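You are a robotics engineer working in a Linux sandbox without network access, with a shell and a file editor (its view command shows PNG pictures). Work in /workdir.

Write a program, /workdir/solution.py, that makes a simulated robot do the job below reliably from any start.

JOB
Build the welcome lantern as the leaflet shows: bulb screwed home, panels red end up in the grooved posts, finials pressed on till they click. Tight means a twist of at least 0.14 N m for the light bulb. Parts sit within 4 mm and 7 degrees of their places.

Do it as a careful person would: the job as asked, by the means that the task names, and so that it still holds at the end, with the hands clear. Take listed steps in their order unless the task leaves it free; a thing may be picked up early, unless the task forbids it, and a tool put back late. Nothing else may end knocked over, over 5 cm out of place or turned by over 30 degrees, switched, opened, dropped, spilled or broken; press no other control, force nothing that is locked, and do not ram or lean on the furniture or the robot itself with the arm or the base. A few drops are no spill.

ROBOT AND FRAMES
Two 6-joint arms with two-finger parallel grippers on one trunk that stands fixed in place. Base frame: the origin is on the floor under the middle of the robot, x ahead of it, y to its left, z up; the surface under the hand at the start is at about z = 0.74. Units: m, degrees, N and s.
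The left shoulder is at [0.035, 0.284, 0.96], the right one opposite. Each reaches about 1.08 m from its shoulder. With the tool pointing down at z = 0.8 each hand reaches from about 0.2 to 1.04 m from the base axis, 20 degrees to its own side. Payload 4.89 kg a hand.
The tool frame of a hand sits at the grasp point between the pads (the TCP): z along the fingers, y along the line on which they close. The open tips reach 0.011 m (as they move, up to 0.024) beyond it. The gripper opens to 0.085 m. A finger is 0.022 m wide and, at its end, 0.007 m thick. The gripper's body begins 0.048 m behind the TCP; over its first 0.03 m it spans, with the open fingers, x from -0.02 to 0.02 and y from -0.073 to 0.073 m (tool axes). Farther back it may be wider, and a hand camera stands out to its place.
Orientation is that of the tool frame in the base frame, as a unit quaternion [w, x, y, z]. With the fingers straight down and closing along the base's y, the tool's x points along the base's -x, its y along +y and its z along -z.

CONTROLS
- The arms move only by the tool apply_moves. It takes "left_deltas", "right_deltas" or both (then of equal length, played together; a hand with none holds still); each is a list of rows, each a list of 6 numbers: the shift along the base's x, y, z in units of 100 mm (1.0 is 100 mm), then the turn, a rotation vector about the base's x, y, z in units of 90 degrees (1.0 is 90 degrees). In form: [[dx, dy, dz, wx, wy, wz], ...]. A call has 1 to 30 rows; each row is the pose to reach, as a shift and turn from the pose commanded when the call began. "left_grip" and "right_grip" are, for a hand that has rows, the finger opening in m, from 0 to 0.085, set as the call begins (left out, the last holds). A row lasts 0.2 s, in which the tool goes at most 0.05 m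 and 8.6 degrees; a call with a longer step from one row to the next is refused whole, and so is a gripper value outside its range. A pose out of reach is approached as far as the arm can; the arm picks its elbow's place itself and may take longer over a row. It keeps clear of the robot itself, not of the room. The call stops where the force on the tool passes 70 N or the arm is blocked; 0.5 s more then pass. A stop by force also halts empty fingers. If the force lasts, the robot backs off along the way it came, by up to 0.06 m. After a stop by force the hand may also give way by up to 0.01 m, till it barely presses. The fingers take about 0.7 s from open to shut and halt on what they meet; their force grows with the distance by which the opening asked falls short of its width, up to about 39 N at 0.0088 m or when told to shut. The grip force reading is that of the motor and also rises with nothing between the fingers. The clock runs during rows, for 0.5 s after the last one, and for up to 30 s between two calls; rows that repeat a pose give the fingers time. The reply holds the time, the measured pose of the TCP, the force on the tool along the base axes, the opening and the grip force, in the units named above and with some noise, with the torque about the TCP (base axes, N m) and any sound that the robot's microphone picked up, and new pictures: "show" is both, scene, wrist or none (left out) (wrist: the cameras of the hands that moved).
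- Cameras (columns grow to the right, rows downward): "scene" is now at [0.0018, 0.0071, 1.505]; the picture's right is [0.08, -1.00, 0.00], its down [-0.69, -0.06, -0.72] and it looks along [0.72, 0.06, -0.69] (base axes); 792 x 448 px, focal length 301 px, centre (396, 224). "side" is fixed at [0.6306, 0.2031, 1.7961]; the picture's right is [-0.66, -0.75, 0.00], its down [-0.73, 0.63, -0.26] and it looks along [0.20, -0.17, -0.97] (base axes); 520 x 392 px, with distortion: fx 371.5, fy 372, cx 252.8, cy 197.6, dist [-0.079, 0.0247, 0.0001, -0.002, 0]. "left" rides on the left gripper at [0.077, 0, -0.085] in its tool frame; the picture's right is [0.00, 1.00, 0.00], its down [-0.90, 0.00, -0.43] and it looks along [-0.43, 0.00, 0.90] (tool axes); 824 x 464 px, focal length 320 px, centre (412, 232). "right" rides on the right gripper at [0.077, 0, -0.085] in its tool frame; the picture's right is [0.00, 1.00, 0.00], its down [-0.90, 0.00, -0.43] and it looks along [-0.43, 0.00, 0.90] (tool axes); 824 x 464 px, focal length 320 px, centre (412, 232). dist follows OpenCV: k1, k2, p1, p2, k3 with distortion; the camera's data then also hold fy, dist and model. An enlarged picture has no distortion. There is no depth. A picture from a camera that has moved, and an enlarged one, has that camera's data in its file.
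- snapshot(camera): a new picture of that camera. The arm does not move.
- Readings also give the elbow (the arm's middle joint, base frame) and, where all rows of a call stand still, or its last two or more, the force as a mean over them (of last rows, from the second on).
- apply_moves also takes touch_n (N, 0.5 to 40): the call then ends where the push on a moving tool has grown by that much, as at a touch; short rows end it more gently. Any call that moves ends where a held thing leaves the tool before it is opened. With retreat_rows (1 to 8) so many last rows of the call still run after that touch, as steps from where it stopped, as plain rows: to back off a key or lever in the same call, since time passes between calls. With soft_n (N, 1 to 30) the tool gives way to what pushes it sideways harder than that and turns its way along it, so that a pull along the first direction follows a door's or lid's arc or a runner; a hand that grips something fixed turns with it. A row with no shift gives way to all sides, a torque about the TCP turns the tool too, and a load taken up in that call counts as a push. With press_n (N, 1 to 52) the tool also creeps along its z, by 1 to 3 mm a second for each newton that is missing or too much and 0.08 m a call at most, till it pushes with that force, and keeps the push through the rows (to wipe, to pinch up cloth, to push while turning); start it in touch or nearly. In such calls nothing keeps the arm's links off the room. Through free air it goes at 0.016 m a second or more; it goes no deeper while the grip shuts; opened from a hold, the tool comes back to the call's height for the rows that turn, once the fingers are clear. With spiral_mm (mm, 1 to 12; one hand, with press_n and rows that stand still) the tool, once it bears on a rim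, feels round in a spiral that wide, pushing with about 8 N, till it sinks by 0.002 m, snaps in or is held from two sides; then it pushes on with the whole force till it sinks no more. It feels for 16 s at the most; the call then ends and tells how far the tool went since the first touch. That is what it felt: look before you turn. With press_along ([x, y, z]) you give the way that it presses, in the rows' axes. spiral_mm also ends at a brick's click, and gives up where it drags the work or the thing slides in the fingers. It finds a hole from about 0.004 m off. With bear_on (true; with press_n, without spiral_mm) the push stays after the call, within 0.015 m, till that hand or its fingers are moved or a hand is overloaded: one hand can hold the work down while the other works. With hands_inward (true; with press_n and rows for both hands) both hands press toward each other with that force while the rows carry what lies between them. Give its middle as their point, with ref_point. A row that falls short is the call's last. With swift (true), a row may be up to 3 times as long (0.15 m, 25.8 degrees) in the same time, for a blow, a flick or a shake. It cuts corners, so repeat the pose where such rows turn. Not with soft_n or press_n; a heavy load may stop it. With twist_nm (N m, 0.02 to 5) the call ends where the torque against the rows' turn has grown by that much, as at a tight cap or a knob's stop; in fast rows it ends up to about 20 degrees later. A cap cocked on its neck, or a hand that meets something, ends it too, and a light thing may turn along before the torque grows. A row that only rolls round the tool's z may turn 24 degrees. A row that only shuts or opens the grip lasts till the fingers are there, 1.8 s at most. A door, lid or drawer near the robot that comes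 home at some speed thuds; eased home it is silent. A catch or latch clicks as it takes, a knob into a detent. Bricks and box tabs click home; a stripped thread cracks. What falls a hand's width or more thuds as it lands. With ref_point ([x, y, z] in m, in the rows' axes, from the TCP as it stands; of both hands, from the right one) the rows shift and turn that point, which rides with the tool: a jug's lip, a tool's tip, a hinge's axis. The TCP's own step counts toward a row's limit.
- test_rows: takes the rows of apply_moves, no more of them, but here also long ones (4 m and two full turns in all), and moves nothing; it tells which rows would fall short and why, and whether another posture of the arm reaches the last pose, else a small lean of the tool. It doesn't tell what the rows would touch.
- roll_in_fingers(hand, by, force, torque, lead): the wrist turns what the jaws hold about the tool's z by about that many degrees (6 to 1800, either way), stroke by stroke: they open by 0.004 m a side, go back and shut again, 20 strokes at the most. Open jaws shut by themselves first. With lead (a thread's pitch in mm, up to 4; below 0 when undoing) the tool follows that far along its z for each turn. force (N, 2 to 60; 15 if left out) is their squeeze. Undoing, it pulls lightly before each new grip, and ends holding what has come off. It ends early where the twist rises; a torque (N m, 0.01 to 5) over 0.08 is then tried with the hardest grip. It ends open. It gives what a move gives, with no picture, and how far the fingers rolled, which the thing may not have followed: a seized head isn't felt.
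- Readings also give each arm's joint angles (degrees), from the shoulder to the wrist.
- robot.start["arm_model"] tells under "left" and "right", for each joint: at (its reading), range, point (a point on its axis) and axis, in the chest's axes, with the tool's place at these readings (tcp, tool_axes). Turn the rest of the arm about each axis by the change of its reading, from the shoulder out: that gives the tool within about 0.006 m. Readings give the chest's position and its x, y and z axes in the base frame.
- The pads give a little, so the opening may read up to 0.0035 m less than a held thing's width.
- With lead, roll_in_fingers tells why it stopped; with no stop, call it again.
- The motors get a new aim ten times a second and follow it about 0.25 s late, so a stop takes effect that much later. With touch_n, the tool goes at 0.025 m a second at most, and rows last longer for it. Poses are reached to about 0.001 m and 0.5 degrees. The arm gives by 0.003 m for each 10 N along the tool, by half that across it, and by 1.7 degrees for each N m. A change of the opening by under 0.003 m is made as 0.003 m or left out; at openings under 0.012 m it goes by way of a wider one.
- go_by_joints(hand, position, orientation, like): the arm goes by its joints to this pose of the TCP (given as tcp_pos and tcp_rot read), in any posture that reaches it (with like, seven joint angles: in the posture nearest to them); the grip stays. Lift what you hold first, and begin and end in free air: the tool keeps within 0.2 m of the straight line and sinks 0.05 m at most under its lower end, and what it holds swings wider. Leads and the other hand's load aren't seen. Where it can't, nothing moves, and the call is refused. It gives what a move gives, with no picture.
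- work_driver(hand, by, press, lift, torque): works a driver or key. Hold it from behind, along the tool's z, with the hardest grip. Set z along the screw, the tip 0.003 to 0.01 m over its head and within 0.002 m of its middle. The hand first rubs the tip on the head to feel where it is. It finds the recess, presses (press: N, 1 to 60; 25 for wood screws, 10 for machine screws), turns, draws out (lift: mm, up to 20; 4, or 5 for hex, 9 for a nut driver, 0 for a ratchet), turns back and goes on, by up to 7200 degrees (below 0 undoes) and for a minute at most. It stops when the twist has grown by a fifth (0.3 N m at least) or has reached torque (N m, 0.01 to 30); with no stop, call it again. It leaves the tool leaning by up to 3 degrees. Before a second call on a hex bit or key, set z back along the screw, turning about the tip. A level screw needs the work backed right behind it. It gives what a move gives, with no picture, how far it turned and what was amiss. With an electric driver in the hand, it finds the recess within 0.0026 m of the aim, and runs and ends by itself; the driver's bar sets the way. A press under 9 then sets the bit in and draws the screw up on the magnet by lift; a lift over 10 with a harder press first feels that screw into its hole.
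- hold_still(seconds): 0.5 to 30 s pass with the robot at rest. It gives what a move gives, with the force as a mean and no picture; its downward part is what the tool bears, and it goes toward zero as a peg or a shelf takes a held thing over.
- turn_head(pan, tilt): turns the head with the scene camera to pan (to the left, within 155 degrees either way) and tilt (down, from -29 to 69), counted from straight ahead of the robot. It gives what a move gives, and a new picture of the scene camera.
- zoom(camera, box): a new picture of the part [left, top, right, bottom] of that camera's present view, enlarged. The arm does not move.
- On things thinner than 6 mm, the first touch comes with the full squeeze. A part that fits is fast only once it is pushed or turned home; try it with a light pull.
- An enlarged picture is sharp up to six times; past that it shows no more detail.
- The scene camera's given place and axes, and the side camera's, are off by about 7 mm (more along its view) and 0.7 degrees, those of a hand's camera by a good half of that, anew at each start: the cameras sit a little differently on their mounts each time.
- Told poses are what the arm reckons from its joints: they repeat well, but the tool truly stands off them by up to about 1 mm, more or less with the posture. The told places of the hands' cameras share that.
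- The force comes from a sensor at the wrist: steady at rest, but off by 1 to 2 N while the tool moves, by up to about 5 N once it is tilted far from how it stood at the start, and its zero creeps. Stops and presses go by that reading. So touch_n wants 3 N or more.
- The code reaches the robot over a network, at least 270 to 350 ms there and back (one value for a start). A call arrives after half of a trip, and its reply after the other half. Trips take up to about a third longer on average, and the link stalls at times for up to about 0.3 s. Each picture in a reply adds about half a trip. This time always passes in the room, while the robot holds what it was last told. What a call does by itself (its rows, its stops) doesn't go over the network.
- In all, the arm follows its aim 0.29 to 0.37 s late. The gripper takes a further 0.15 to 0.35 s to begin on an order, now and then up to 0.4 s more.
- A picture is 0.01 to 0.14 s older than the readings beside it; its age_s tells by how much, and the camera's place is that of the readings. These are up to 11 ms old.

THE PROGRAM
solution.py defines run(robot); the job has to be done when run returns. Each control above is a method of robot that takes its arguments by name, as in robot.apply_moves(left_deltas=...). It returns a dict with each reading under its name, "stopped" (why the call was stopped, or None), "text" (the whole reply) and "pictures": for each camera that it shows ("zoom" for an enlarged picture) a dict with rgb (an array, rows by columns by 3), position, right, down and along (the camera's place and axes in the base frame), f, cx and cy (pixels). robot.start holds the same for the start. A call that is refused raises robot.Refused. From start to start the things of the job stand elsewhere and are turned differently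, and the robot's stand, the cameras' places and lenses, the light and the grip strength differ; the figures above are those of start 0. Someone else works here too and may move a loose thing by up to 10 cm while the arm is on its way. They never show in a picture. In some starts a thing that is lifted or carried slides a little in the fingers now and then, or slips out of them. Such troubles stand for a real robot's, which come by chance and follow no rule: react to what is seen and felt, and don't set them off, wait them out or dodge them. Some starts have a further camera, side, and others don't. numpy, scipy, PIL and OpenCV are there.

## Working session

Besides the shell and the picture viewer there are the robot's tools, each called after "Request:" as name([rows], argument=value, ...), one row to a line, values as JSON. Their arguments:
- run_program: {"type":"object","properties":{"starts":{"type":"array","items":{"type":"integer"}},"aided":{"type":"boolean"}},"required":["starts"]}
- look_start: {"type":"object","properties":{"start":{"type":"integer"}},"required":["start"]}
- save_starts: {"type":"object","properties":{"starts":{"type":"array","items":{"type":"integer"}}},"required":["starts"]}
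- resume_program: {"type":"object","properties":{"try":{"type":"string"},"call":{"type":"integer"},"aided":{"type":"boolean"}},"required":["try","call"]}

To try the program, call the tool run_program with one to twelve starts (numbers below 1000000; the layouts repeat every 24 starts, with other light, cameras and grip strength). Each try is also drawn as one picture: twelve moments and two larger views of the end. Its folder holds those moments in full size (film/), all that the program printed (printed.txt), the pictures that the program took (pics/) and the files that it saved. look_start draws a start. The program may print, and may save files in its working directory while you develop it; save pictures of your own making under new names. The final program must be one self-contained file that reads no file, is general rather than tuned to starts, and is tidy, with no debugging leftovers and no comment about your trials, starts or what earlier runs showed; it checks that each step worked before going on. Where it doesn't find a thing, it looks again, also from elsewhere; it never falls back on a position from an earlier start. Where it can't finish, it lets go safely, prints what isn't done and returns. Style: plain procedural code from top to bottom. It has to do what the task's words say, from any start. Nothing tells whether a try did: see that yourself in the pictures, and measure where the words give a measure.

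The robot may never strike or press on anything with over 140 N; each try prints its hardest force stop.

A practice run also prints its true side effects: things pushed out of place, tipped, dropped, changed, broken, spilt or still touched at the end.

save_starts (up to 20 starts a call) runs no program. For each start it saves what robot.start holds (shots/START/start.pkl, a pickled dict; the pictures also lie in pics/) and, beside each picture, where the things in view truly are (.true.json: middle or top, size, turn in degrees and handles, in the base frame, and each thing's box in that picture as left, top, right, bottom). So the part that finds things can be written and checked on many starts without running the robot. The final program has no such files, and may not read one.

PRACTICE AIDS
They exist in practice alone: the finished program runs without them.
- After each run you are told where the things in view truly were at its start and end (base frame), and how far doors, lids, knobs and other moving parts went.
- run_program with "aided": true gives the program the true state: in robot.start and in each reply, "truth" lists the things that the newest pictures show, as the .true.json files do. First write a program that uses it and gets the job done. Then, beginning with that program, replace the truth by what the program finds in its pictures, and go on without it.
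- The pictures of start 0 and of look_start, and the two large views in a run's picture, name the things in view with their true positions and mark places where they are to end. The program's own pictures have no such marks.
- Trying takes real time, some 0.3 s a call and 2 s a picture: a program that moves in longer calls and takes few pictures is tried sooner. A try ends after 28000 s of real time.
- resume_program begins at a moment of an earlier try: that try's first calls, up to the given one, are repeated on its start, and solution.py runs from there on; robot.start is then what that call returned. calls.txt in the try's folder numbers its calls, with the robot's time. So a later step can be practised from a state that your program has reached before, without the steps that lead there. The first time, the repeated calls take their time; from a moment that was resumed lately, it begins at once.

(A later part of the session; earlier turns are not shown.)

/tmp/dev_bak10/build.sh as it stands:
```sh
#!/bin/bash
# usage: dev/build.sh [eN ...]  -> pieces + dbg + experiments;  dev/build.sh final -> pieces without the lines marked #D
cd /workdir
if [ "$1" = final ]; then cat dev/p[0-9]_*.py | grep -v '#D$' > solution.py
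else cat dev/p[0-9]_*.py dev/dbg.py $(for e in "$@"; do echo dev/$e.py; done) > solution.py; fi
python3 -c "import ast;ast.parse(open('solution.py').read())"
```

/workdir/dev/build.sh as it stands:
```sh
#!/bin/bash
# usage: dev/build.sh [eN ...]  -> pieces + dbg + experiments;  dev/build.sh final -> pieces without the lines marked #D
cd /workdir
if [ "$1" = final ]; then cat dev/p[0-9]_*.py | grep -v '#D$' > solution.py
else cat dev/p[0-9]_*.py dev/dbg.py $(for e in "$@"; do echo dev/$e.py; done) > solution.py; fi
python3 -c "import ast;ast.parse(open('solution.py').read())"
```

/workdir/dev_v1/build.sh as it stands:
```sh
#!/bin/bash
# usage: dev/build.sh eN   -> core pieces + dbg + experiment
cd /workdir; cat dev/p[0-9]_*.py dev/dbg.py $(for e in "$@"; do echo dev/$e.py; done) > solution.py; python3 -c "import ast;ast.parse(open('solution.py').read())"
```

Request:
run_program(starts=[224,207,84,85,86,87,88,89,90,91,92,93], aided=true)

```text
start 224: the program ran to its end; ended at 1596 s after 613 calls; force stops 0; side effects: none; picture: runs/061_start224/film.png
truly, at the start (base frame, m): lantern base middle [0.874, 0.068, 0.768], turned -100.0 degrees; brass ring middle [0.845, -0.128, 0.747], turned -66.0 degrees; grooved post middle [0.908, 0.422, 0.828], turned -85.0 degrees; silk panel middle [0.888, -0.232, 0.809], turned 17.0 degrees; grooved post middle [0.912, 0.372, 0.828], turned 5.0 degrees; silk panel middle [0.902, -0.28, 0.809], turned 17.0 degrees; grooved post middle [0.916, 0.323, 0.828], turned -85.0 degrees; silk panel middle [0.917, -0.328, 0.809], turned 17.0 degrees; grooved post middle [0.921, 0.273, 0.828], turned 95.0 degrees; silk panel middle [0.929, -0.371, 0.809], turned 17.0 degrees; top frame middle [0.692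, 0.278, 0.758], turned -117.0 degrees; light bulb middle [0.679, 0.105, 0.756], turned 20.0 degrees; brass finial middle [0.766, -0.159, 0.749], turned -25.0 degrees; brass finial middle [0.646, -0.041, 0.749], turned 47.0 degrees; brass finial middle [0.778, -0.253, 0.749], turned -12.0 degrees; brass finial middle [0.788, -0.406, 0.749], turned -74.0 degrees
truly, at the end (base frame, m): lantern base middle [0.71, 0.0, 0.768], turned -100.0 degrees; brass ring middle [0.71, 0.0, 0.777], turned -71.0 degrees; grooved post middle [0.646, -0.045, 0.836], turned -10.0 degrees; silk panel middle [0.7, -0.055, 0.834], turned -11.0 degrees; grooved post middle [0.666, 0.064, 0.836], turned -100.0 degrees; silk panel middle [0.763, -0.011, 0.834], turned 79.0 degrees; grooved post middle [0.774, 0.043, 0.836], turned 170.0 degrees; silk panel middle [0.656, 0.009, 0.834], turned 79.0 degrees; grooved post middle [0.753, -0.065, 0.836], turned 80.0 degrees; silk panel middle [0.72, 0.053, 0.834], turned -11.0 degrees; top frame middle [0.71, 0.0, 0.904], turned -100.0 degrees; light bulb middle [0.71, 0.0, 0.815], turned -174.0 degrees; brass finial middle [0.753, -0.065, 0.921], turned -162.0 degrees; brass finial middle [0.666, 0.064, 0.921], turned -1.0 degrees; brass finial middle [0.774, 0.043, 0.921], turned -158.0 degrees; brass finial middle [0.646, -0.045, 0.921], turned -162.0 degrees
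The lantern is built.

start 207: the program ran to its end; ended at 1944 s after 769 calls; force stops 0; side effects: none; picture: runs/061_start207/film.png
truly, at the start (base frame, m): lantern base middle [0.805, 0.129, 0.768], turned -172.0 degrees; brass ring middle [0.652, 0.229, 0.747], turned 24.0 degrees; grooved post middle [0.866, 0.536, 0.828], turned -72.0 degrees; silk panel middle [0.814, -0.137, 0.809], turned 0.0 degrees; grooved post middle [0.881, 0.489, 0.828], turned 18.0 degrees; silk panel middle [0.814, -0.187, 0.809], turned 0.0 degrees; grooved post middle [0.897, 0.441, 0.828], turned -72.0 degrees; silk panel middle [0.814, -0.237, 0.809], turned 0.0 degrees; grooved post middle [0.912, 0.393, 0.828], turned 108.0 degrees; silk panel middle [0.814, -0.282, 0.809], turned 0.0 degrees; top frame middle [0.714, 0.393, 0.758], turned -82.0 degrees; light bulb middle [0.979, 0.24, 0.756], turned -81.0 degrees; brass finial middle [0.686, 0.159, 0.749], turned 69.0 degrees; brass finial middle [0.961, -0.033, 0.749], turned -116.0 degrees; brass finial middle [0.839, -0.052, 0.749], turned -91.0 degrees; brass finial middle [1.015, -0.138, 0.749], turned -79.0 degrees
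truly, at the end (base frame, m): lantern base middle [0.7, 0.0, 0.768], turned -173.0 degrees; brass ring middle [0.7, 0.0, 0.777], turned 36.0 degrees; grooved post middle [0.652, -0.062, 0.836], turned 6.0 degrees; silk panel middle [0.706, -0.056, 0.834], turned 7.0 degrees; grooved post middle [0.761, -0.049, 0.836], turned 97.0 degrees; silk panel middle [0.694, 0.054, 0.834], turned 7.0 degrees; grooved post middle [0.748, 0.06, 0.836], turned -173.0 degrees; silk panel middle [0.754, 0.006, 0.834], turned 97.0 degrees; grooved post middle [0.639, 0.048, 0.836], turned -83.0 degrees; silk panel middle [0.645, -0.006, 0.834], turned 97.0 degrees; top frame middle [0.7, 0.0, 0.904], turned -83.0 degrees; light bulb middle [0.7, 0.0, 0.815], turned -122.0 degrees; brass finial middle [0.748, 0.06, 0.921], turned -173.0 degrees; brass finial middle [0.652, -0.062, 0.921], turned -20.0 degrees; brass finial middle [0.639, 0.048, 0.921], turned 140.0 degrees; brass finial middle [0.762, -0.049, 0.921], turned -144.0 degrees
ring: the ring is not where it was seen
post 4: the post slipped out of the fingers
The lantern is built.

start 84: the program ran to its end; ended at 1634 s after 661 calls; force stops 0; side effects: none; picture: runs/061_start84/film.png
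truly, at the start (base frame, m): lantern base middle [0.789, -0.055, 0.768], turned -79.0 degrees; brass ring middle [0.983, -0.051, 0.747], turned -8.0 degrees; grooved post middle [0.891, 0.315, 0.828], turned -97.0 degrees; silk panel middle [0.872, -0.219, 0.809], turned 13.0 degrees; grooved post middle [0.885, 0.265, 0.828], turned -7.0 degrees; silk panel middle [0.883, -0.268, 0.809], turned 13.0 degrees; grooved post middle [0.879, 0.216, 0.828], turned -97.0 degrees; silk panel middle [0.894, -0.317, 0.809], turned 13.0 degrees; grooved post middle [0.873, 0.166, 0.828], turned 83.0 degrees; silk panel middle [0.904, -0.36, 0.809], turned 13.0 degrees; top frame middle [0.69, 0.288, 0.758], turned -107.0 degrees; light bulb middle [0.982, 0.207, 0.756], turned -107.0 degrees; brass finial middle [0.784, 0.065, 0.749], turned -80.0 degrees; brass finial middle [0.69, -0.234, 0.749], turned 166.0 degrees; brass finial middle [0.736, -0.269, 0.749], turned -105.0 degrees; brass finial middle [0.644, -0.226, 0.749], turned 76.0 degrees
truly, at the end (base frame, m): lantern base middle [0.71, 0.0, 0.768], turned -84.0 degrees; brass ring middle [0.71, 0.0, 0.777], turned -14.0 degrees; grooved post middle [0.661, -0.061, 0.836], turned 4.0 degrees; silk panel middle [0.715, -0.056, 0.834], turned 6.0 degrees; grooved post middle [0.65, 0.049, 0.836], turned -84.0 degrees; silk panel middle [0.705, 0.054, 0.834], turned 6.0 degrees; grooved post middle [0.759, 0.06, 0.836], turned -174.0 degrees; silk panel middle [0.765, 0.005, 0.834], turned 96.0 degrees; grooved post middle [0.77, -0.049, 0.836], turned 97.0 degrees; silk panel middle [0.656, -0.006, 0.834], turned 96.0 degrees; top frame middle [0.71, 0.0, 0.904], turned -84.0 degrees; light bulb middle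 [0.71, 0.0, 0.815], turned 135.0 degrees; brass finial middle [0.65, 0.049, 0.921], turned 177.0 degrees; brass finial middle [0.77, -0.049, 0.921], turned -162.0 degrees; brass finial middle [0.759, 0.06, 0.921], turned 153.0 degrees; brass finial middle [0.661, -0.061, 0.921], turned -128.0 degrees
The lantern is built.

start 85: the program ran to its end; ended at 1665 s after 652 calls; force stops 0; side effects: none; picture: runs/061_start85/film.png
truly, at the start (base frame, m): lantern base middle [0.881, 0.085, 0.768], turned -10.0 degrees; brass ring middle [0.689, -0.043, 0.747], turned -151.0 degrees; grooved post middle [0.952, 0.499, 0.828], turned -98.0 degrees; silk panel middle [0.911, -0.126, 0.809], turned 8.0 degrees; grooved post middle [0.945, 0.449, 0.828], turned -8.0 degrees; silk panel middle [0.918, -0.175, 0.809], turned 8.0 degrees; grooved post middle [0.938, 0.4, 0.828], turned -98.0 degrees; silk panel middle [0.926, -0.225, 0.809], turned 8.0 degrees; grooved post middle [0.931, 0.35, 0.828], turned 82.0 degrees; silk panel middle [0.932, -0.269, 0.809], turned 8.0 degrees; top frame middle [0.703, 0.332, 0.758], turned -78.0 degrees; light bulb middle [0.976, 0.26, 0.756], turned 60.0 degrees; brass finial middle [0.672, 0.142, 0.749], turned -116.0 degrees; brass finial middle [1.005, -0.014, 0.749], turned -122.0 degrees; brass finial middle [0.751, -0.215, 0.749], turned -10.0 degrees; brass finial middle [0.862, -0.37, 0.749], turned -99.0 degrees
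truly, at the end (base frame, m): lantern base middle [0.711, 0.001, 0.768], turned -16.0 degrees; brass ring middle [0.712, 0.0, 0.777], turned -123.0 degrees; grooved post middle [0.643, -0.036, 0.836], turned -16.0 degrees; silk panel middle [0.695, -0.051, 0.834], turned -17.0 degrees; grooved post middle [0.748, -0.068, 0.836], turned 73.0 degrees; silk panel middle [0.727, 0.053, 0.834], turned -16.0 degrees; grooved post middle [0.779, 0.038, 0.836], turned 163.0 degrees; silk panel middle [0.763, -0.015, 0.834], turned 73.0 degrees; grooved post middle [0.674, 0.069, 0.836], turned -107.0 degrees; silk panel middle [0.659, 0.016, 0.834], turned 74.0 degrees; top frame middle [0.711, 0.001, 0.904], turned -107.0 degrees; light bulb middle [0.711, 0.001, 0.815], turned 35.0 degrees; brass finial middle [0.779, 0.038, 0.921], turned 162.0 degrees; brass finial middle [0.643, -0.036, 0.921], turned 176.0 degrees; brass finial middle [0.748, -0.068, 0.921], turned -159.0 degrees; brass finial middle [0.674, 0.069, 0.921], turned -152.0 degrees
The lantern is built.

start 86: the program ran to its end; ended at 1573 s after 610 calls; force stops 0; side effects: none; picture: runs/061_start86/film.png
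truly, at the start (base frame, m): lantern base middle [0.857, 0.028, 0.768], turned 90.0 degrees; brass ring middle [0.67, -0.131, 0.747], turned 97.0 degrees; grooved post middle [0.971, 0.379, 0.828], turned -100.0 degrees; silk panel middle [0.889, -0.198, 0.809], turned 25.0 degrees; grooved post middle [0.962, 0.33, 0.828], turned -10.0 degrees; silk panel middle [0.91, -0.243, 0.809], turned 25.0 degrees; grooved post middle [0.954, 0.28, 0.828], turned -100.0 degrees; silk panel middle [0.931, -0.288, 0.809], turned 25.0 degrees; grooved post middle [0.946, 0.231, 0.828], turned 80.0 degrees; silk panel middle [0.949, -0.329, 0.809], turned 25.0 degrees; top frame middle [0.729, 0.309, 0.758], turned -89.0 degrees; light bulb middle [0.652, 0.11, 0.756], turned -165.0 degrees; brass finial middle [0.832, -0.088, 0.749], turned -107.0 degrees; brass finial middle [0.788, -0.165, 0.749], turned 47.0 degrees; brass finial middle [0.736, -0.175, 0.752], turned -109.0 degrees; brass finial middle [0.624, -0.317, 0.749], turned -103.0 degrees
truly, at the end (base frame, m): lantern base middle [0.711, 0.0, 0.768], turned 96.0 degrees; brass ring middle [0.711, 0.0, 0.777], turned 66.0 degrees; grooved post middle [0.662, -0.061, 0.836], turned 6.0 degrees; silk panel middle [0.717, -0.055, 0.834], turned 6.0 degrees; grooved post middle [0.759, 0.061, 0.836], turned -176.0 degrees; silk panel middle [0.705, 0.056, 0.834], turned 6.0 degrees; grooved post middle [0.65, 0.049, 0.836], turned -83.0 degrees; silk panel middle [0.656, -0.006, 0.834], turned 96.0 degrees; grooved post middle [0.772, -0.049, 0.836], turned 96.0 degrees; silk panel middle [0.765, 0.005, 0.834], turned 97.0 degrees; top frame middle [0.711, 0.001, 0.904], turned -84.0 degrees; light bulb middle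 [0.711, 0.0, 0.815], turned -162.0 degrees; brass finial middle [0.662, -0.06, 0.921], turned 6.0 degrees; brass finial middle [0.772, -0.049, 0.921], turned -157.0 degrees; brass finial middle [0.65, 0.049, 0.921], turned -96.0 degrees; brass finial middle [0.759, 0.061, 0.921], turned -160.0 degrees
The lantern is built.

start 87: the program ran to its end; ended at 2369 s after 878 calls; force stops 0; side effects: none; picture: runs/061_start87/film.png
truly, at the start (base frame, m): lantern base middle [0.805, 0.129, 0.768], turned -172.0 degrees; brass ring middle [0.652, 0.229, 0.747], turned 24.0 degrees; grooved post middle [0.866, 0.536, 0.828], turned -72.0 degrees; silk panel middle [0.814, -0.138, 0.809], turned 0.0 degrees; grooved post middle [0.881, 0.488, 0.828], turned 18.0 degrees; silk panel middle [0.814, -0.188, 0.809], turned 0.0 degrees; grooved post middle [0.897, 0.441, 0.828], turned -72.0 degrees; silk panel middle [0.814, -0.238, 0.809], turned 0.0 degrees; grooved post middle [0.912, 0.393, 0.828], turned 108.0 degrees; silk panel middle [0.814, -0.282, 0.809], turned 0.0 degrees; top frame middle [0.714, 0.392, 0.758], turned -82.0 degrees; light bulb middle [0.979, 0.24, 0.756], turned -81.0 degrees; brass finial middle [0.686, 0.159, 0.749], turned 69.0 degrees; brass finial middle [0.961, -0.033, 0.749], turned -116.0 degrees; brass finial middle [0.839, -0.052, 0.749], turned -91.0 degrees; brass finial middle [1.015, -0.138, 0.749], turned -79.0 degrees
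truly, at the end (base frame, m): lantern base middle [0.7, 0.0, 0.768], turned -174.0 degrees; brass ring middle [0.7, 0.0, 0.777], turned 3.0 degrees; grooved post middle [0.76, -0.049, 0.836], turned 96.0 degrees; silk panel middle [0.705, -0.054, 0.834], turned 6.0 degrees; grooved post middle [0.749, 0.06, 0.836], turned -175.0 degrees; silk panel middle [0.695, 0.054, 0.834], turned 6.0 degrees; grooved post middle [0.64, 0.049, 0.836], turned -84.0 degrees; silk panel middle [0.754, 0.005, 0.834], turned 96.0 degrees; grooved post middle [0.651, -0.06, 0.836], turned 6.0 degrees; silk panel middle [0.645, -0.005, 0.834], turned 96.0 degrees; top frame middle [0.7, 0.0, 0.904], turned -84.0 degrees; light bulb middle [0.7, 0.0, 0.815], turned -124.0 degrees; brass finial middle [0.749, 0.06, 0.921], turned -173.0 degrees; brass finial middle [0.651, -0.06, 0.921], turned -159.0 degrees; brass finial middle [0.64, 0.049, 0.921], turned 141.0 degrees; brass finial middle [0.76, -0.049, 0.921], turned -133.0 degrees
post 2: the post slipped out of the fingers
frame: the frame slipped out of the fingers
frame: the frame slipped out of the fingers
The lantern is built.

start 88: the program ran to its end; ended at 1754 s after 670 calls; force stops 0; side effects: none; picture: runs/061_start88/film.png
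truly, at the start (base frame, m): lantern base middle [0.782, 0.05, 0.768], turned -115.0 degrees; brass ring middle [0.697, -0.106, 0.747], turned 103.0 degrees; grooved post middle [0.936, 0.435, 0.828], turned -84.0 degrees; silk panel middle [0.926, -0.154, 0.809], turned -25.0 degrees; grooved post middle [0.941, 0.385, 0.828], turned 6.0 degrees; silk panel middle [0.906, -0.2, 0.809], turned -25.0 degrees; grooved post middle [0.946, 0.336, 0.828], turned -84.0 degrees; silk panel middle [0.885, -0.245, 0.809], turned -25.0 degrees; grooved post middle [0.952, 0.286, 0.828], turned 96.0 degrees; silk panel middle [0.866, -0.285, 0.809], turned -25.0 degrees; top frame middle [0.798, 0.282, 0.758], turned -94.0 degrees; light bulb middle [0.947, 0.031, 0.756], turned 113.0 degrees; brass finial middle [0.599, 0.102, 0.749], turned -146.0 degrees; brass finial middle [0.631, -0.013, 0.749], turned -2.0 degrees; brass finial middle [0.622, -0.247, 0.752], turned -106.0 degrees; brass finial middle [0.685, -0.219, 0.749], turned 9.0 degrees
truly, at the end (base frame, m): lantern base middle [0.711, 0.0, 0.768], turned -122.0 degrees; brass ring middle [0.71, -0.001, 0.777], turned 118.0 degrees; grooved post middle [0.635, -0.018, 0.836], turned -31.0 degrees; silk panel middle [0.664, 0.028, 0.834], turned 58.0 degrees; grooved post middle [0.693, 0.075, 0.836], turned -123.0 degrees; silk panel middle [0.757, -0.029, 0.834], turned 59.0 degrees; grooved post middle [0.786, 0.018, 0.836], turned 148.0 degrees; silk panel middle [0.682, -0.048, 0.834], turned -32.0 degrees; grooved post middle [0.729, -0.076, 0.836], turned 59.0 degrees; silk panel middle [0.74, 0.046, 0.834], turned -31.0 degrees; top frame middle [0.711, 0.0, 0.904], turned -122.0 degrees; light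 bulb middle [0.711, 0.0, 0.815], turned 23.0 degrees; brass finial middle [0.786, 0.018, 0.921], turned 112.0 degrees; brass finial middle [0.729, -0.076, 0.921], turned -176.0 degrees; brass finial middle [0.693, 0.075, 0.921], turned -79.0 degrees; brass finial middle [0.635, -0.018, 0.921], turned -33.0 degrees
base: the ring is not where it was seen
base: the finial slipped out of the fingers
The lantern is built.

start 89: the program ran to its end; ended at 1614 s after 618 calls; force stops 0; side effects: none; picture: runs/061_start89/film.png
truly, at the start (base frame, m): lantern base middle [0.822, 0.046, 0.768], turned 86.0 degrees; brass ring middle [0.654, -0.076, 0.747], turned -93.0 degrees; grooved post middle [0.874, 0.377, 0.828], turned -85.0 degrees; silk panel middle [0.926, -0.155, 0.809], turned -4.0 degrees; grooved post middle [0.878, 0.327, 0.828], turned 5.0 degrees; silk panel middle [0.923, -0.205, 0.809], turned -4.0 degrees; grooved post middle [0.882, 0.278, 0.828], turned -85.0 degrees; silk panel middle [0.92, -0.255, 0.809], turned -4.0 degrees; grooved post middle [0.886, 0.228, 0.828], turned 95.0 degrees; silk panel middle [0.917, -0.299, 0.809], turned -4.0 degrees; top frame middle [0.689, 0.281, 0.758], turned -111.0 degrees; light bulb middle [0.985, 0.118, 0.756], turned -86.0 degrees; brass finial middle [0.699, -0.011, 0.749], turned -43.0 degrees; brass finial middle [0.932, -0.064, 0.749], turned 33.0 degrees; brass finial middle [0.783, -0.214, 0.749], turned 13.0 degrees; brass finial middle [0.813, -0.315, 0.749], turned -154.0 degrees
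truly, at the end (base frame, m): lantern base middle [0.71, 0.0, 0.768], turned 83.0 degrees; brass ring middle [0.711, 0.0, 0.777], turned -56.0 degrees; grooved post middle [0.65, -0.048, 0.836], turned -7.0 degrees; silk panel middle [0.704, -0.055, 0.834], turned -7.0 degrees; grooved post middle [0.771, 0.048, 0.836], turned 173.0 degrees; silk panel middle [0.717, 0.054, 0.834], turned -6.0 degrees; grooved post middle [0.662, 0.061, 0.836], turned -96.0 degrees; silk panel middle [0.656, 0.007, 0.834], turned 83.0 degrees; grooved post middle [0.758, -0.061, 0.836], turned 84.0 degrees; silk panel middle [0.764, -0.006, 0.834], turned 83.0 degrees; top frame middle [0.711, 0.0, 0.904], turned -97.0 degrees; light bulb middle [0.71, 0.0, 0.815], turned 155.0 degrees; brass finial middle [0.662, 0.06, 0.921], turned -173.0 degrees; brass finial middle [0.771, 0.048, 0.921], turned -157.0 degrees; brass finial middle [0.65, -0.048, 0.921], turned -35.0 degrees; brass finial middle [0.758, -0.061, 0.921], turned -156.0 degrees
The lantern is built.

start 90: the program ran to its end; ended at 1671 s after 640 calls; force stops 0; side effects: none; picture: runs/061_start90/film.png
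truly, at the start (base frame, m): lantern base middle [0.791, 0.049, 0.768], turned -87.0 degrees; brass ring middle [0.642, 0.198, 0.747], turned -83.0 degrees; grooved post middle [0.952, 0.477, 0.828], turned -115.0 degrees; silk panel middle [0.884, -0.094, 0.809], turned 3.0 degrees; grooved post middle [0.931, 0.432, 0.828], turned -25.0 degrees; silk panel middle [0.886, -0.144, 0.809], turned 3.0 degrees; grooved post middle [0.91, 0.386, 0.828], turned -115.0 degrees; silk panel middle [0.889, -0.194, 0.809], turned 3.0 degrees; grooved post middle [0.889, 0.341, 0.828], turned 65.0 degrees; silk panel middle [0.891, -0.238, 0.809], turned 3.0 degrees; top frame middle [0.722, 0.344, 0.758], turned -87.0 degrees; light bulb middle [0.94, 0.125, 0.756], turned -117.0 degrees; brass finial middle [0.734, -0.12, 0.749], turned -65.0 degrees; brass finial middle [0.647, -0.011, 0.749], turned -68.0 degrees; brass finial middle [0.682, -0.195, 0.752], turned -104.0 degrees; brass finial middle [0.647, -0.303, 0.749], turned -80.0 degrees
truly, at the end (base frame, m): lantern base middle [0.71, 0.0, 0.768], turned -84.0 degrees; brass ring middle [0.71, 0.0, 0.777], turned -128.0 degrees; grooved post middle [0.771, -0.049, 0.836], turned 96.0 degrees; silk panel middle [0.705, 0.054, 0.834], turned 6.0 degrees; grooved post middle [0.76, 0.06, 0.836], turned -174.0 degrees; silk panel middle [0.716, -0.055, 0.834], turned 6.0 degrees; grooved post middle [0.65, 0.049, 0.836], turned -84.0 degrees; silk panel middle [0.765, 0.005, 0.834], turned 95.0 degrees; grooved post middle [0.661, -0.06, 0.836], turned 5.0 degrees; silk panel middle [0.656, -0.005, 0.834], turned 96.0 degrees; top frame middle [0.711, 0.0, 0.904], turned -85.0 degrees; light bulb middle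 [0.71, 0.0, 0.815], turned -144.0 degrees; brass finial middle [0.661, -0.06, 0.921], turned -143.0 degrees; brass finial middle [0.76, 0.06, 0.921], turned -174.0 degrees; brass finial middle [0.65, 0.049, 0.921], turned -89.0 degrees; brass finial middle [0.771, -0.049, 0.921], turned -158.0 degrees
The lantern is built.

start 91: the program ran to its end; ended at 1643 s after 658 calls; force stops 0; side effects: none; picture: runs/061_start91/film.png
truly, at the start (base frame, m): lantern base middle [0.875, 0.047, 0.768], turned -95.0 degrees; brass ring middle [0.729, 0.108, 0.747], turned 138.0 degrees; grooved post middle [0.91, 0.5, 0.828], turned -98.0 degrees; silk panel middle [0.798, -0.095, 0.809], turned 9.0 degrees; grooved post middle [0.903, 0.451, 0.828], turned -8.0 degrees; silk panel middle [0.806, -0.145, 0.809], turned 9.0 degrees; grooved post middle [0.896, 0.401, 0.828], turned -98.0 degrees; silk panel middle [0.814, -0.194, 0.809], turned 9.0 degrees; grooved post middle [0.89, 0.352, 0.828], turned 82.0 degrees; silk panel middle [0.82, -0.238, 0.809], turned 9.0 degrees; top frame middle [0.725, 0.417, 0.758], turned -64.0 degrees; light bulb middle [0.915, 0.219, 0.756], turned 119.0 degrees; brass finial middle [0.699, -0.127, 0.749], turned 15.0 degrees; brass finial middle [0.717, -0.008, 0.749], turned -24.0 degrees; brass finial middle [0.619, -0.134, 0.752], turned -65.0 degrees; brass finial middle [0.744, -0.316, 0.749], turned 131.0 degrees
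truly, at the end (base frame, m): lantern base middle [0.71, 0.041, 0.768], turned -82.0 degrees; brass ring middle [0.71, 0.041, 0.777], turned 172.0 degrees; grooved post middle [0.772, -0.006, 0.836], turned 97.0 degrees; silk panel middle [0.718, -0.013, 0.834], turned 8.0 degrees; grooved post middle [0.757, 0.103, 0.836], turned -172.0 degrees; silk panel middle [0.655, 0.033, 0.834], turned 98.0 degrees; grooved post middle [0.648, 0.088, 0.836], turned -82.0 degrees; silk panel middle [0.765, 0.048, 0.834], turned 97.0 degrees; grooved post middle [0.663, -0.021, 0.836], turned 8.0 degrees; silk panel middle [0.704, 0.095, 0.834], turned 8.0 degrees; top frame middle [0.71, 0.041, 0.904], turned -82.0 degrees; light bulb middle [0.71, 0.041, 0.815], turned -180.0 degrees; brass finial middle [0.663, -0.021, 0.921], turned -39.0 degrees; brass finial middle [0.772, -0.006, 0.921], turned 179.0 degrees; brass finial middle [0.648, 0.088, 0.921], turned -51.0 degrees; brass finial middle [0.758, 0.103, 0.921], turned -158.0 degrees
The lantern is built.

start 92: the program ran to its end; ended at 1518 s after 610 calls; force stops 0; side effects: none; picture: runs/061_start92/film.png
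truly, at the start (base frame, m): lantern base middle [0.838, 0.049, 0.768], turned 174.0 degrees; brass ring middle [0.683, -0.268, 0.747], turned -63.0 degrees; grooved post middle [0.956, 0.448, 0.828], turned -116.0 degrees; silk panel middle [0.912, -0.128, 0.809], turned 6.0 degrees; grooved post middle [0.934, 0.403, 0.828], turned -26.0 degrees; silk panel middle [0.918, -0.178, 0.809], turned 6.0 degrees; grooved post middle [0.912, 0.358, 0.828], turned -116.0 degrees; silk panel middle [0.923, -0.227, 0.809], turned 6.0 degrees; grooved post middle [0.89, 0.313, 0.828], turned 64.0 degrees; silk panel middle [0.928, -0.272, 0.809], turned 6.0 degrees; top frame middle [0.678, 0.317, 0.758], turned -86.0 degrees; light bulb middle [0.701, 0.179, 0.756], turned 83.0 degrees; brass finial middle [0.653, 0.086, 0.749], turned 127.0 degrees; brass finial middle [0.712, -0.082, 0.749], turned 40.0 degrees; brass finial middle [0.669, -0.2, 0.749], turned -28.0 degrees; brass finial middle [0.688, -0.369, 0.749], turned 114.0 degrees
truly, at the end (base frame, m): lantern base middle [0.71, 0.0, 0.768], turned 172.0 degrees; brass ring middle [0.71, 0.0, 0.777], turned -7.0 degrees; grooved post middle [0.757, -0.062, 0.836], turned 83.0 degrees; silk panel middle [0.702, -0.054, 0.834], turned -8.0 degrees; grooved post middle [0.772, 0.047, 0.836], turned 172.0 degrees; silk panel middle [0.717, 0.054, 0.834], turned -8.0 degrees; grooved post middle [0.663, 0.062, 0.836], turned -98.0 degrees; silk panel middle [0.764, -0.008, 0.834], turned 82.0 degrees; grooved post middle [0.648, -0.047, 0.836], turned -8.0 degrees; silk panel middle [0.655, 0.008, 0.834], turned 82.0 degrees; top frame middle [0.709, 0.0, 0.904], turned -98.0 degrees; light bulb middle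 [0.71, 0.0, 0.815], turned 174.0 degrees; brass finial middle [0.757, -0.062, 0.921], turned 174.0 degrees; brass finial middle [0.663, 0.062, 0.921], turned 37.0 degrees; brass finial middle [0.648, -0.047, 0.921], turned -143.0 degrees; brass finial middle [0.772, 0.047, 0.921], turned -159.0 degrees
The lantern is built.

start 93: the program ran to its end; ended at 1896 s after 738 calls; force stops 0; side effects: none; picture: runs/061_start93/film.png
truly, at the start (base frame, m): lantern base middle [0.858, 0.078, 0.768], turned 174.0 degrees; brass ring middle [0.716, 0.032, 0.747], turned -93.0 degrees; grooved post middle [0.959, 0.408, 0.828], turned -103.0 degrees; silk panel middle [0.915, -0.144, 0.809], turned 10.0 degrees; grooved post middle [0.947, 0.359, 0.828], turned -13.0 degrees; silk panel middle [0.923, -0.193, 0.809], turned 10.0 degrees; grooved post middle [0.936, 0.311, 0.828], turned -103.0 degrees; silk panel middle [0.932, -0.243, 0.809], turned 10.0 degrees; grooved post middle [0.925, 0.262, 0.828], turned 77.0 degrees; silk panel middle [0.939, -0.286, 0.809], turned 10.0 degrees; top frame middle [0.706, 0.301, 0.758], turned -96.0 degrees; light bulb middle [0.73, 0.161, 0.756], turned 69.0 degrees; brass finial middle [0.815, -0.089, 0.749], turned 33.0 degrees; brass finial middle [0.652, 0.0, 0.749], turned 7.0 degrees; brass finial middle [0.703, -0.161, 0.749], turned 83.0 degrees; brass finial middle [0.767, -0.336, 0.749], turned -3.0 degrees
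truly, at the end (base frame, m): lantern base middle [0.711, 0.0, 0.768], turned 172.0 degrees; brass ring middle [0.712, 0.0, 0.777], turned -94.0 degrees; grooved post middle [0.65, -0.047, 0.836], turned -9.0 degrees; silk panel middle [0.704, -0.055, 0.834], turned -8.0 degrees; grooved post middle [0.664, 0.061, 0.836], turned -98.0 degrees; silk panel middle [0.719, 0.053, 0.834], turned -8.0 degrees; grooved post middle [0.773, 0.046, 0.836], turned 172.0 degrees; silk panel middle [0.766, -0.008, 0.834], turned 83.0 degrees; grooved post middle [0.758, -0.063, 0.836], turned 82.0 degrees; silk panel middle [0.657, 0.007, 0.834], turned 82.0 degrees; top frame middle [0.712, 0.0, 0.904], turned -98.0 degrees; light bulb middle [0.711, 0.0, 0.815], turned 155.0 degrees; brass finial middle [0.773, 0.046, 0.921], turned -50.0 degrees; brass finial middle [0.664, 0.061, 0.921], turned -25.0 degrees; brass finial middle [0.65, -0.047, 0.921], turned -143.0 degrees; brass finial middle [0.758, -0.063, 0.921], turned -54.0 degrees
finial 1: the finial slipped out of the fingers
The lantern is built.
```

```bash
cd /workdir && dev/build.sh final; python3 dev/lint.py; wc solution.py; cp solution.py /tmp/solution_062.py; grep -n "truth\|print(" solution.py | head -40
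```

```text
unused top ['run']
Counter({'table': 5, 'clicked': 5, 'table top': 5, 'base was': 3, 'robot': 2, 'held width': 2, 'turn': 2, 'taken from': 2, 'text': 1})
long []
nodoc []
  2290  15078 112249 solution.py
2284:            print(f"{title}: {trouble}")
2290:    print("Not done: " + ", ".join(undone) if undone else "The lantern is built.")
```

```bash
cd /workdir; sed -n 1,400p solution.py
```

```text
"""Builds the welcome lantern: ring, bulb, posts, panels, top frame, finials.

Poses are 4 x 4 matrices in the base frame; lengths are in metres, angles in degrees.
"""
import collections
import contextlib
import functools
import itertools

import cv2
import numpy as np
from scipy.optimize import least_squares
from scipy.spatial.distance import cdist
from scipy.spatial.transform import Rotation

TABLE = 0.74
X, Y, Z = np.eye(3)
SIDE = {"left": 1, "right": -1}
OTHER = {"left": "right", "right": "left"}

# Arm: upper arm, forearm, sideways offset of the wrist, wrist link, wrist to TCP.
UPPER_ARM, FOREARM, WRIST_OFFSET, WRIST_LINK, TOOL = 0.425, 0.392, 0.134, 0.1, 0.242
ARM_SPAN = 0.808
# The radius round the robot's middle that the arms keep out of.
TRUNK = 0.185

# What is known at the moment: the robot, its newest readings, the things and what the hands hold.
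now = {}
things = {}
mounted = {}
held = {}
# What went before: (name, pose) where a part was not found, tool poses at which a grip failed,
# postures that the robot would not take, and the steps tried and done.
doubted = []
bad_grips = []
barred = []
tries = collections.Counter()
done = set()


class Trouble(Exception):
    """A step did not work out."""


class InTheWay(Trouble):
    """The robot held an arm back from the other one."""


# ---------------------------------------------------------------- poses

def unit(v):
    return v / (np.linalg.norm(v, axis=-1, keepdims=True) + 1e-12)


def shift(x=0.0, y=0.0, z=0.0):
    T = np.eye(4)
    T[:3, 3] = x, y, z
    return T


def turn(axis, degrees=1.0):
    T = np.eye(4)
    T[:3, :3] = Rotation.from_rotvec(np.asarray(axis, float) * degrees, degrees=True).as_matrix()
    return T


def at(point, T):
    """The orientation of T, put at this point."""
    T = T.copy()
    T[..., :3, 3] = point
    return T


def apply(T, points):
    return np.asarray(points, float) @ T[:3, :3].T + T[:3, 3]


def placed(poses, points):
    return points @ poses[:, :3, :3].transpose(0, 2, 1) + poses[:, None, :3, 3]


def difference(A, B):
    """Shift and rotation vector (degrees) that lead from pose A to pose B."""
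    return B[:3, 3] - A[:3, 3], Rotation.from_matrix(B[:3, :3] @ A[:3, :3].T).as_rotvec(degrees=True)


def apart(A, B):
    return tuple(np.linalg.norm(v) for v in difference(A, B))


def heading(v):
    return np.degrees(np.arctan2(v[1], v[0]))


def lean(T):
    """Angle between the z axis of T and the upright."""
    return np.degrees(np.arccos(np.clip(T[..., 2, 2], -1, 1)))


def wrap(angle, period=360):
    return (angle + period / 2) % period - period / 2


def rise(values, low, high):
    return np.clip((values - low) / (high - low), 0, 1)


def lattice(xs, ys, zs):
    return np.array(list(itertools.product(xs, ys, zs)), float)


DOWN = turn(Y, 180)
inv = np.linalg.inv


def pointing(yaw=0.0, tilt=0.0):
    """Fingers down, then leaning by tilt toward the heading yaw; with tilt > 0 the camera is on the low side."""
    return turn(Z, yaw) @ turn(Y, -tilt) @ DOWN


# ---------------------------------------------------------------- arm model

def shoulder(hand):
    return np.array([0.06, 0.42 * SIDE[hand], 0.96])


def posture(hand, T):
    """Arm postures for tool poses: pan, reach and height of the forearm's end, dip, swing and roll of the wrist."""
    T = np.reshape(T, (-1, 4, 4))
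    if not len(T):
        return np.zeros((0, 6))
    wrist = T[:, :3, 3] - TOOL * T[:, :3, 2] - shoulder(hand)
    radius = np.maximum(np.hypot(wrist[:, 0], wrist[:, 1]), WRIST_OFFSET)
    pan = np.arctan2(wrist[:, 1], wrist[:, 0]) + SIDE[hand] * np.arcsin(WRIST_OFFSET / radius)
    M = Rotation.from_euler("z", -pan[:, None]).as_matrix() @ T[:, :3, :3] @ DOWN[:3, :3]
    dip = np.arctan2(M[:, 0, 2], M[:, 2, 2])
    swing = np.arcsin(np.clip(-M[:, 1, 2], -1, 1))
    roll = np.arctan2(M[:, 1, 0], M[:, 1, 1])
    reach = np.sqrt(radius ** 2 - WRIST_OFFSET ** 2) - WRIST_LINK * np.cos(dip)
    return np.stack([pan, reach, wrist[:, 2] + WRIST_LINK * np.sin(dip), dip, swing, roll], 1)


def wrist_bend(Q):
    """The angle of the wrist's first joint, which ends at 273 degrees."""
    stretch = np.clip(np.hypot(Q[:, 1], Q[:, 2]), 0.1, ARM_SPAN)
    at_end = np.arccos((stretch ** 2 + FOREARM ** 2 - UPPER_ARM ** 2) / (2 * stretch * FOREARM))
    return 90 + np.degrees(at_end - np.arctan2(Q[:, 2], Q[:, 1]) - Q[:, 3])


def within_reach(Q, span=ARM_SPAN):
    stretch = np.hypot(Q[:, 1], Q[:, 2])
    dip, swing, roll = np.degrees(Q[:, 3:]).T
    allowed = np.all([(abs(Q - q) > (0.1, 0.05, 0.05, 0.15, 0.1, 0.3)).any(1) for q in barred], 0)
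    return ((stretch < span) & (Q[:, 1] > 0.2) & (dip > -100) & (dip < 70) & (abs(swing) < 66) & (abs(roll) < 168)
            & (wrist_bend(Q) < 268) & allowed)


def arm_links(hand, Q):
    """Tool poses for postures, and points along the forearm and the wrist."""
    pan, reach, height, dip = Q[:, 0:1], Q[:, 1:2], Q[:, 2:3], Q[:, 3:4]
    out = np.cos(pan) * X + np.sin(pan) * Y
    inward = SIDE[hand] * (np.sin(pan) * X - np.cos(pan) * Y)
    stretch = np.minimum(np.hypot(reach, height), UPPER_ARM + FOREARM)
    raised = np.arctan2(height, reach) + np.arccos(
        np.clip((stretch ** 2 + UPPER_ARM ** 2 - FOREARM ** 2) / (2 * stretch * UPPER_ARM), -1, 1))
    elbow = shoulder(hand) + UPPER_ARM * (np.cos(raised) * out + np.sin(raised) * Z)
    end = shoulder(hand) + reach * out + height * Z
    bend = end + WRIST_OFFSET * inward
    wrist = bend + WRIST_LINK * (np.cos(dip) * out - np.sin(dip) * Z)
    T = np.tile(np.eye(4), (len(Q), 1, 1))
    T[:, :3, :3] = (Rotation.from_euler("z", pan) * Rotation.from_euler("YXZ", Q[:, 3:])).as_matrix() @ DOWN[:3, :3]
    T[:, :3, 3] = wrist + TOOL * T[:, :3, 2]
    points = [elbow + (end - elbow) * k for k in (0.2, 0.4, 0.6, 0.8, 1)]
    return T, np.stack(points + [(end + bend) / 2, bend, 1.2 * bend - 0.2 * wrist, wrist], 1)


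def fingertip(width):
    """How far the fingers reach beyond the TCP at this opening."""
    return np.sqrt(0.0575 ** 2 - (width / 2 - 0.0055) ** 2) - 0.033


@functools.cache
def gripper_balls(width):
    """The gripper and its camera as balls (x, y, z, radius) in the tool frame."""
    tip, y = fingertip(width), width / 2
    half = [(0.0075, y + 0.0035, tip - d, 0.0035) for d in (0.006, 0.013, 0.02, 0.027, 0.034)]
    half += [(0.003, y + 0.0035, tip - 0.0035, 0.0035), (0.01, y + 0.001, tip - 0.001, 0.0014),
             (0.01, y + 0.006, tip - 0.001, 0.0014), (0.002, y + 0.007, tip - 0.018, 0.006),
             (0.002, y + 0.008, tip - 0.03, 0.007), (0.007, y + 0.008, tip - 0.044, 0.012),
             (0.006, y + 0.023, tip - 0.051, 0.009), (0.004, y / 2 + 0.037, -0.055, 0.014),
             (0.002, y / 4 + 0.043, -0.075, 0.018), (0, 0.015, -0.068, 0.02)]
    balls = [(a * x, b * y, z, r) for x, y, z, r in half for a in (-1, 1) for b in (-1, 1)]
    balls += [(0, 0, z, 0.042) for z in (-0.108, -0.14, -0.17, -0.2)] + [(0, 0, -0.26, 0.05)]
    return np.array(balls + [(0.081, 0, -0.095, 0.027), (0.058, 0, -0.12, 0.02)])


# ---------------------------------------------------------------- the things' bulk

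# Boxes (middle, half size) in each kind's own frame. Origins: base and frame, middle of the top face;
# ring and finial, middle of the underside; bulb, middle of the globe; post and panel, middle of the top
# of the body; racks, spacer and leaflet, on the table. The z axis is the one that points up in the lantern.
BULK = {
    "base": [((0, 0, -0.015), (0.075, 0.075, 0.015)), ((0, 0, 0.013), (0.0145, 0.0145, 0.013))],
    "ring": [((0, 0, 0.007), (0.024, 0.024, 0.007))],
    "bulb": [((0, 0, 0), (0.019, 0.019, 0.02)), ((0, 0, -0.035), (0.01, 0.01, 0.015))],
    "post": [((0, 0, -0.065), (0.01, 0.01, 0.065)), ((0, 0, -0.137), (0.007, 0.007, 0.008)),
             ((0, 0, 0.009), (0.0036, 0.0036, 0.009))],
    "panel": [((0, 0, -0.064), (0.049, 0.002, 0.064))],
    "frame": [((0, 0, -0.004), (0.075, 0.075, 0.004))],
    "finial": [((0, 0, 0.012), (0.0085, 0.0085, 0.012))],
    "post rack": [((0, 0, 0.011), (0.035, 0.125, 0.011))],
    "panel rack": [((0, 0, 0.012), (0.06, 0.1, 0.012))],
    "spacer": [((0, 0, 0.0025), (0.06, 0.006, 0.0025))] + [((x, 0, 0.007), (0.005, 0.06, 0.007)) for x in (-0.058, 0.058)],
    "leaflet": [((0.1, 0, 0.15), (0.1, 0.21, 0.15))],
}


# How thick things are where the fingers take them.
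WIDTH = {"base": 0.029, "ring": 0.052, "bulb": 0.041, "post": 0.02, "panel": 0.004, "frame": 0.033, "finial": 0.0185}


def kind_of(name):
    return name.rstrip("0123456789 ")


def small_loose_parts():
    return [name for name in things if kind_of(name) in ("ring", "bulb", "finial") and name not in mounted]


def bulk_balls(name, T):
    """Points on a thing's boxes as small balls, placed by T."""
    points = []
    for middle, half in BULK[kind_of(name)]:
        steps = [np.linspace(-h, h, int(h / 0.012) + 2) for h in half]
        points += [np.add(middle, p) for p in itertools.product(*steps)]
    return np.c_[apply(T, points), np.zeros(len(points))]


def distance_to(points, name, T):
    """Distance of points from a thing at T; below zero inside it."""
    local = T[:3, :3].T @ points.reshape(-1, 3).T - (T[:3, 3] @ T[:3, :3])[:, None]
    beyond = [abs(local - np.reshape(centre, (3, 1))) - np.reshape(half, (3, 1)) for centre, half in BULK[kind_of(name)]]
    gaps = [np.sqrt((np.maximum(b, 0) ** 2).sum(0)) + np.minimum(b.max(0), 0) for b in beyond]
    return np.min(gaps, 0).reshape(points.shape[:-1])


def distance_to_things(points, ignore=()):
    """Distance of each point from the nearest thing that is not ignored."""
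    gap = np.full(points.shape[:-1], 1.0)
    for name, T in things.items():
        if name not in ignore:
            gap = np.minimum(gap, distance_to(points, name, T))
    return gap


def inland(points):
    """How far points are behind the table's front edge."""
    return apply(inv(now["table"]), points)[..., 0]


def distance_to_table(points):
    return np.maximum(points[..., 2] - TABLE, -inland(points))


def parked(hand):
    return at((0.42, 0.58 * SIDE[hand], 1.1), pointing())


def arm_balls(hand, T, width=0.085):
    """The whole arm as balls in the base frame, with its tool at T."""
    balls, links = gripper_balls(width), arm_links(hand, posture(hand, T))[1][0]
    return np.vstack([np.c_[apply(T, balls[:, :3]), balls[:, 3]], np.c_[links, np.full(len(links), 0.06)]])


def clearance(hand, Q, width, ignore=(), load=None, grazing=False, other=None):
    """For each posture, the room left round the arm, the gripper and the load (balls in the tool frame).

    With grazing, fingers and load may come close to the table. The other arm counts where it is now, or with
    its tool at the pose given.
    """
    if not len(Q):
        return np.zeros(0)
    T, links = arm_links(hand, Q)
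    balls = gripper_balls(width) if load is None else np.vstack([gripper_balls(width), load])
    centres = np.concatenate([placed(T, balls[:, :3]), links], 1)
    radii = np.r_[balls[:, 3], np.full(links.shape[1], 0.07)]
    stout = radii > 0.011
    room = np.min([distance_to_things(centres, ignore) - radii,
                   np.hypot(centres[..., 0], centres[..., 1]) - TRUNK - radii,
                   (distance_to_table(centres) - radii) * np.where(grazing & ~stout, 6, 1)], (0, 2))
    arm = arm_balls(OTHER[hand], tool(OTHER[hand]) if other is None else other)
    arm = arm[arm[:, 3] > 0.011]
    gaps = (cdist(centres[:, stout].reshape(-1, 3), arm[:, :3]) - arm[:, 3]).min(1).reshape(len(Q), -1) - radii[stout]
    return np.minimum(room, gaps.min(1) - 0.05)


# ---------------------------------------------------------------- moving

def call(control, **arguments):
    """Uses one of the robot's controls and keeps its readings."""
    try:
        reply = getattr(now["robot"], control)(**arguments)
    except now["robot"].Refused as refusal:
        raise Trouble(f"{control} was refused: {refusal}") from refusal
    now.update(reply)
    now["clicked"] = now.get("clicked") or any(word in reply["text"] for word in ("heard: snap", "heard: click"))
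    return reply


def tool(hand):
    w, x, y, z = now[hand + "_tcp_rot"]
    T = shift(*now[hand + "_tcp_pos"])
    T[:3, :3] = Rotation.from_quat([x, y, z, w]).as_matrix()
    return T


def opening(hand):
    return float(now[hand + "_width"])


def note_slip(hand):
    """A part has slid off the pads. If the closing fingers have caught it again, it now hangs by its upper end."""
    name, grip = held.pop(hand)
    call("hold_still", seconds=1.0)
    if opening(hand) < 0.002:
        raise Trouble(f"the {kind_of(name)} slipped out of the fingers")
    T, tips = tool(hand) @ grip, tool(hand) @ shift(z=fingertip(opening(hand)))
    slid = max(extent(name, T)[:, 2].max() - tips[2, 3] - 0.012, 0)
    held[hand], now["held width"] = (name, inv(tool(hand)) @ shift(z=-slid) @ T), opening(hand)
    raise Trouble(f"the {kind_of(name)} slid down to the fingertips")


def play(hand, poses, grip=None, **options):
    """Runs through these poses, one a row. Returns why the robot stopped early, or None."""
    for first in range(0, len(poses), 30):
        start = tool(hand)
        steps = [difference(start, T) for T in poses[first:first + 30]]
        arguments = {hand + "_deltas": [[float(v) for v in np.r_[d * 10, w / 90]] for d, w in steps]}
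        if grip is not None and first == 0:
            arguments[hand + "_grip"] = float(grip)
        stopped = call("apply_moves", **arguments, **options)["stopped"]
        for holder in list(held):
            if "left the tool" in (stopped or "") or opening(holder) < now["held width"] / 2:
                note_slip(holder)
        if "would meet the other arm" in now["text"]:
            raise InTheWay("the arms are in each other's way")
        if stopped:
            return stopped
    return None


def between(A, B, step):
    """Poses from A to B, at most step and 6 degrees apart."""
    d, w = difference(A, B)
    n = int(max(np.linalg.norm(d) / step, np.linalg.norm(w) / 6)) + 1
    return [at(A[:3, 3] + d * k / n, turn(w, k / n) @ A) for k in range(1, n + 1)]


def straight(hand, goal, step=0.02, rest=1, grip=None, **options):
    """A straight move with rows of at most that length, then some rows of rest."""
    return play(hand, between(tool(hand), goal, step) + [goal] * rest, grip, **options)


def settle(hand, goal):
    """Takes up what the arm still lacks of a pose in free air."""
    for _ in range(3):
        distance, angle = apart(tool(hand), goal)
        if distance < 0.0003 and angle < 0.15:
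            return
        straight(hand, goal)


def set_grip(hand, width):
    play(hand, [tool(hand)] * 4, width)


def hazard(points):
    """How bad it would be to lose a load at these points: high up, near the table's edge or over the lantern's opening."""
    inward = abs(apply(inv(things["base"]), points)[..., :2]).max(-1) if "base" in things else 1
    return 10 * (points[..., 2] - TABLE) + 30 * rise(-inland(points), -0.14, 0) ** 2 + 6 * rise(-inward, -0.065, -0.045)


def through(*corners):
    """Postures in small steps from one of these to the next."""
    return np.vstack([np.linspace(p, q, int(np.max(abs(q - p) * [70, 100, 100, 25, 25, 15])) + 2)
                      for p, q in zip(corners, corners[1:])])


def ways_out(hand, q, width, load):
    """Short ways from a posture into the open: straight on, or after a step aside, raised, and then to some side."""
    def via(q, up, pan=0.0, back=0.0):
        height = min(q[2] + up, 0.6)
        return np.r_[q[0] + pan, min(max(q[1] - back, 0.25), np.sqrt(ARM_SPAN ** 2 - height ** 2)), height, q[3:]]

    near = np.array([via(q, 0.01, pan, back) for pan in (0, -0.04, 0.04) for back in (0, -0.03, 0.03)])
    aside = near[clearance(hand, near, width, load=load, grazing=True).argmax()]
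    sides = [(0, 0), (0, 0.12)] if load is None else list(itertools.product((0, -0.12, 0.12), (0, -0.08, 0.08)))
    return [through(q, p, via(p, up), via(p, up, *side))
            for p in (q, aside) for up in (0, 0.02, 0.05, 0.09, 0.15, 0.23, 0.32) for side in sides]
```

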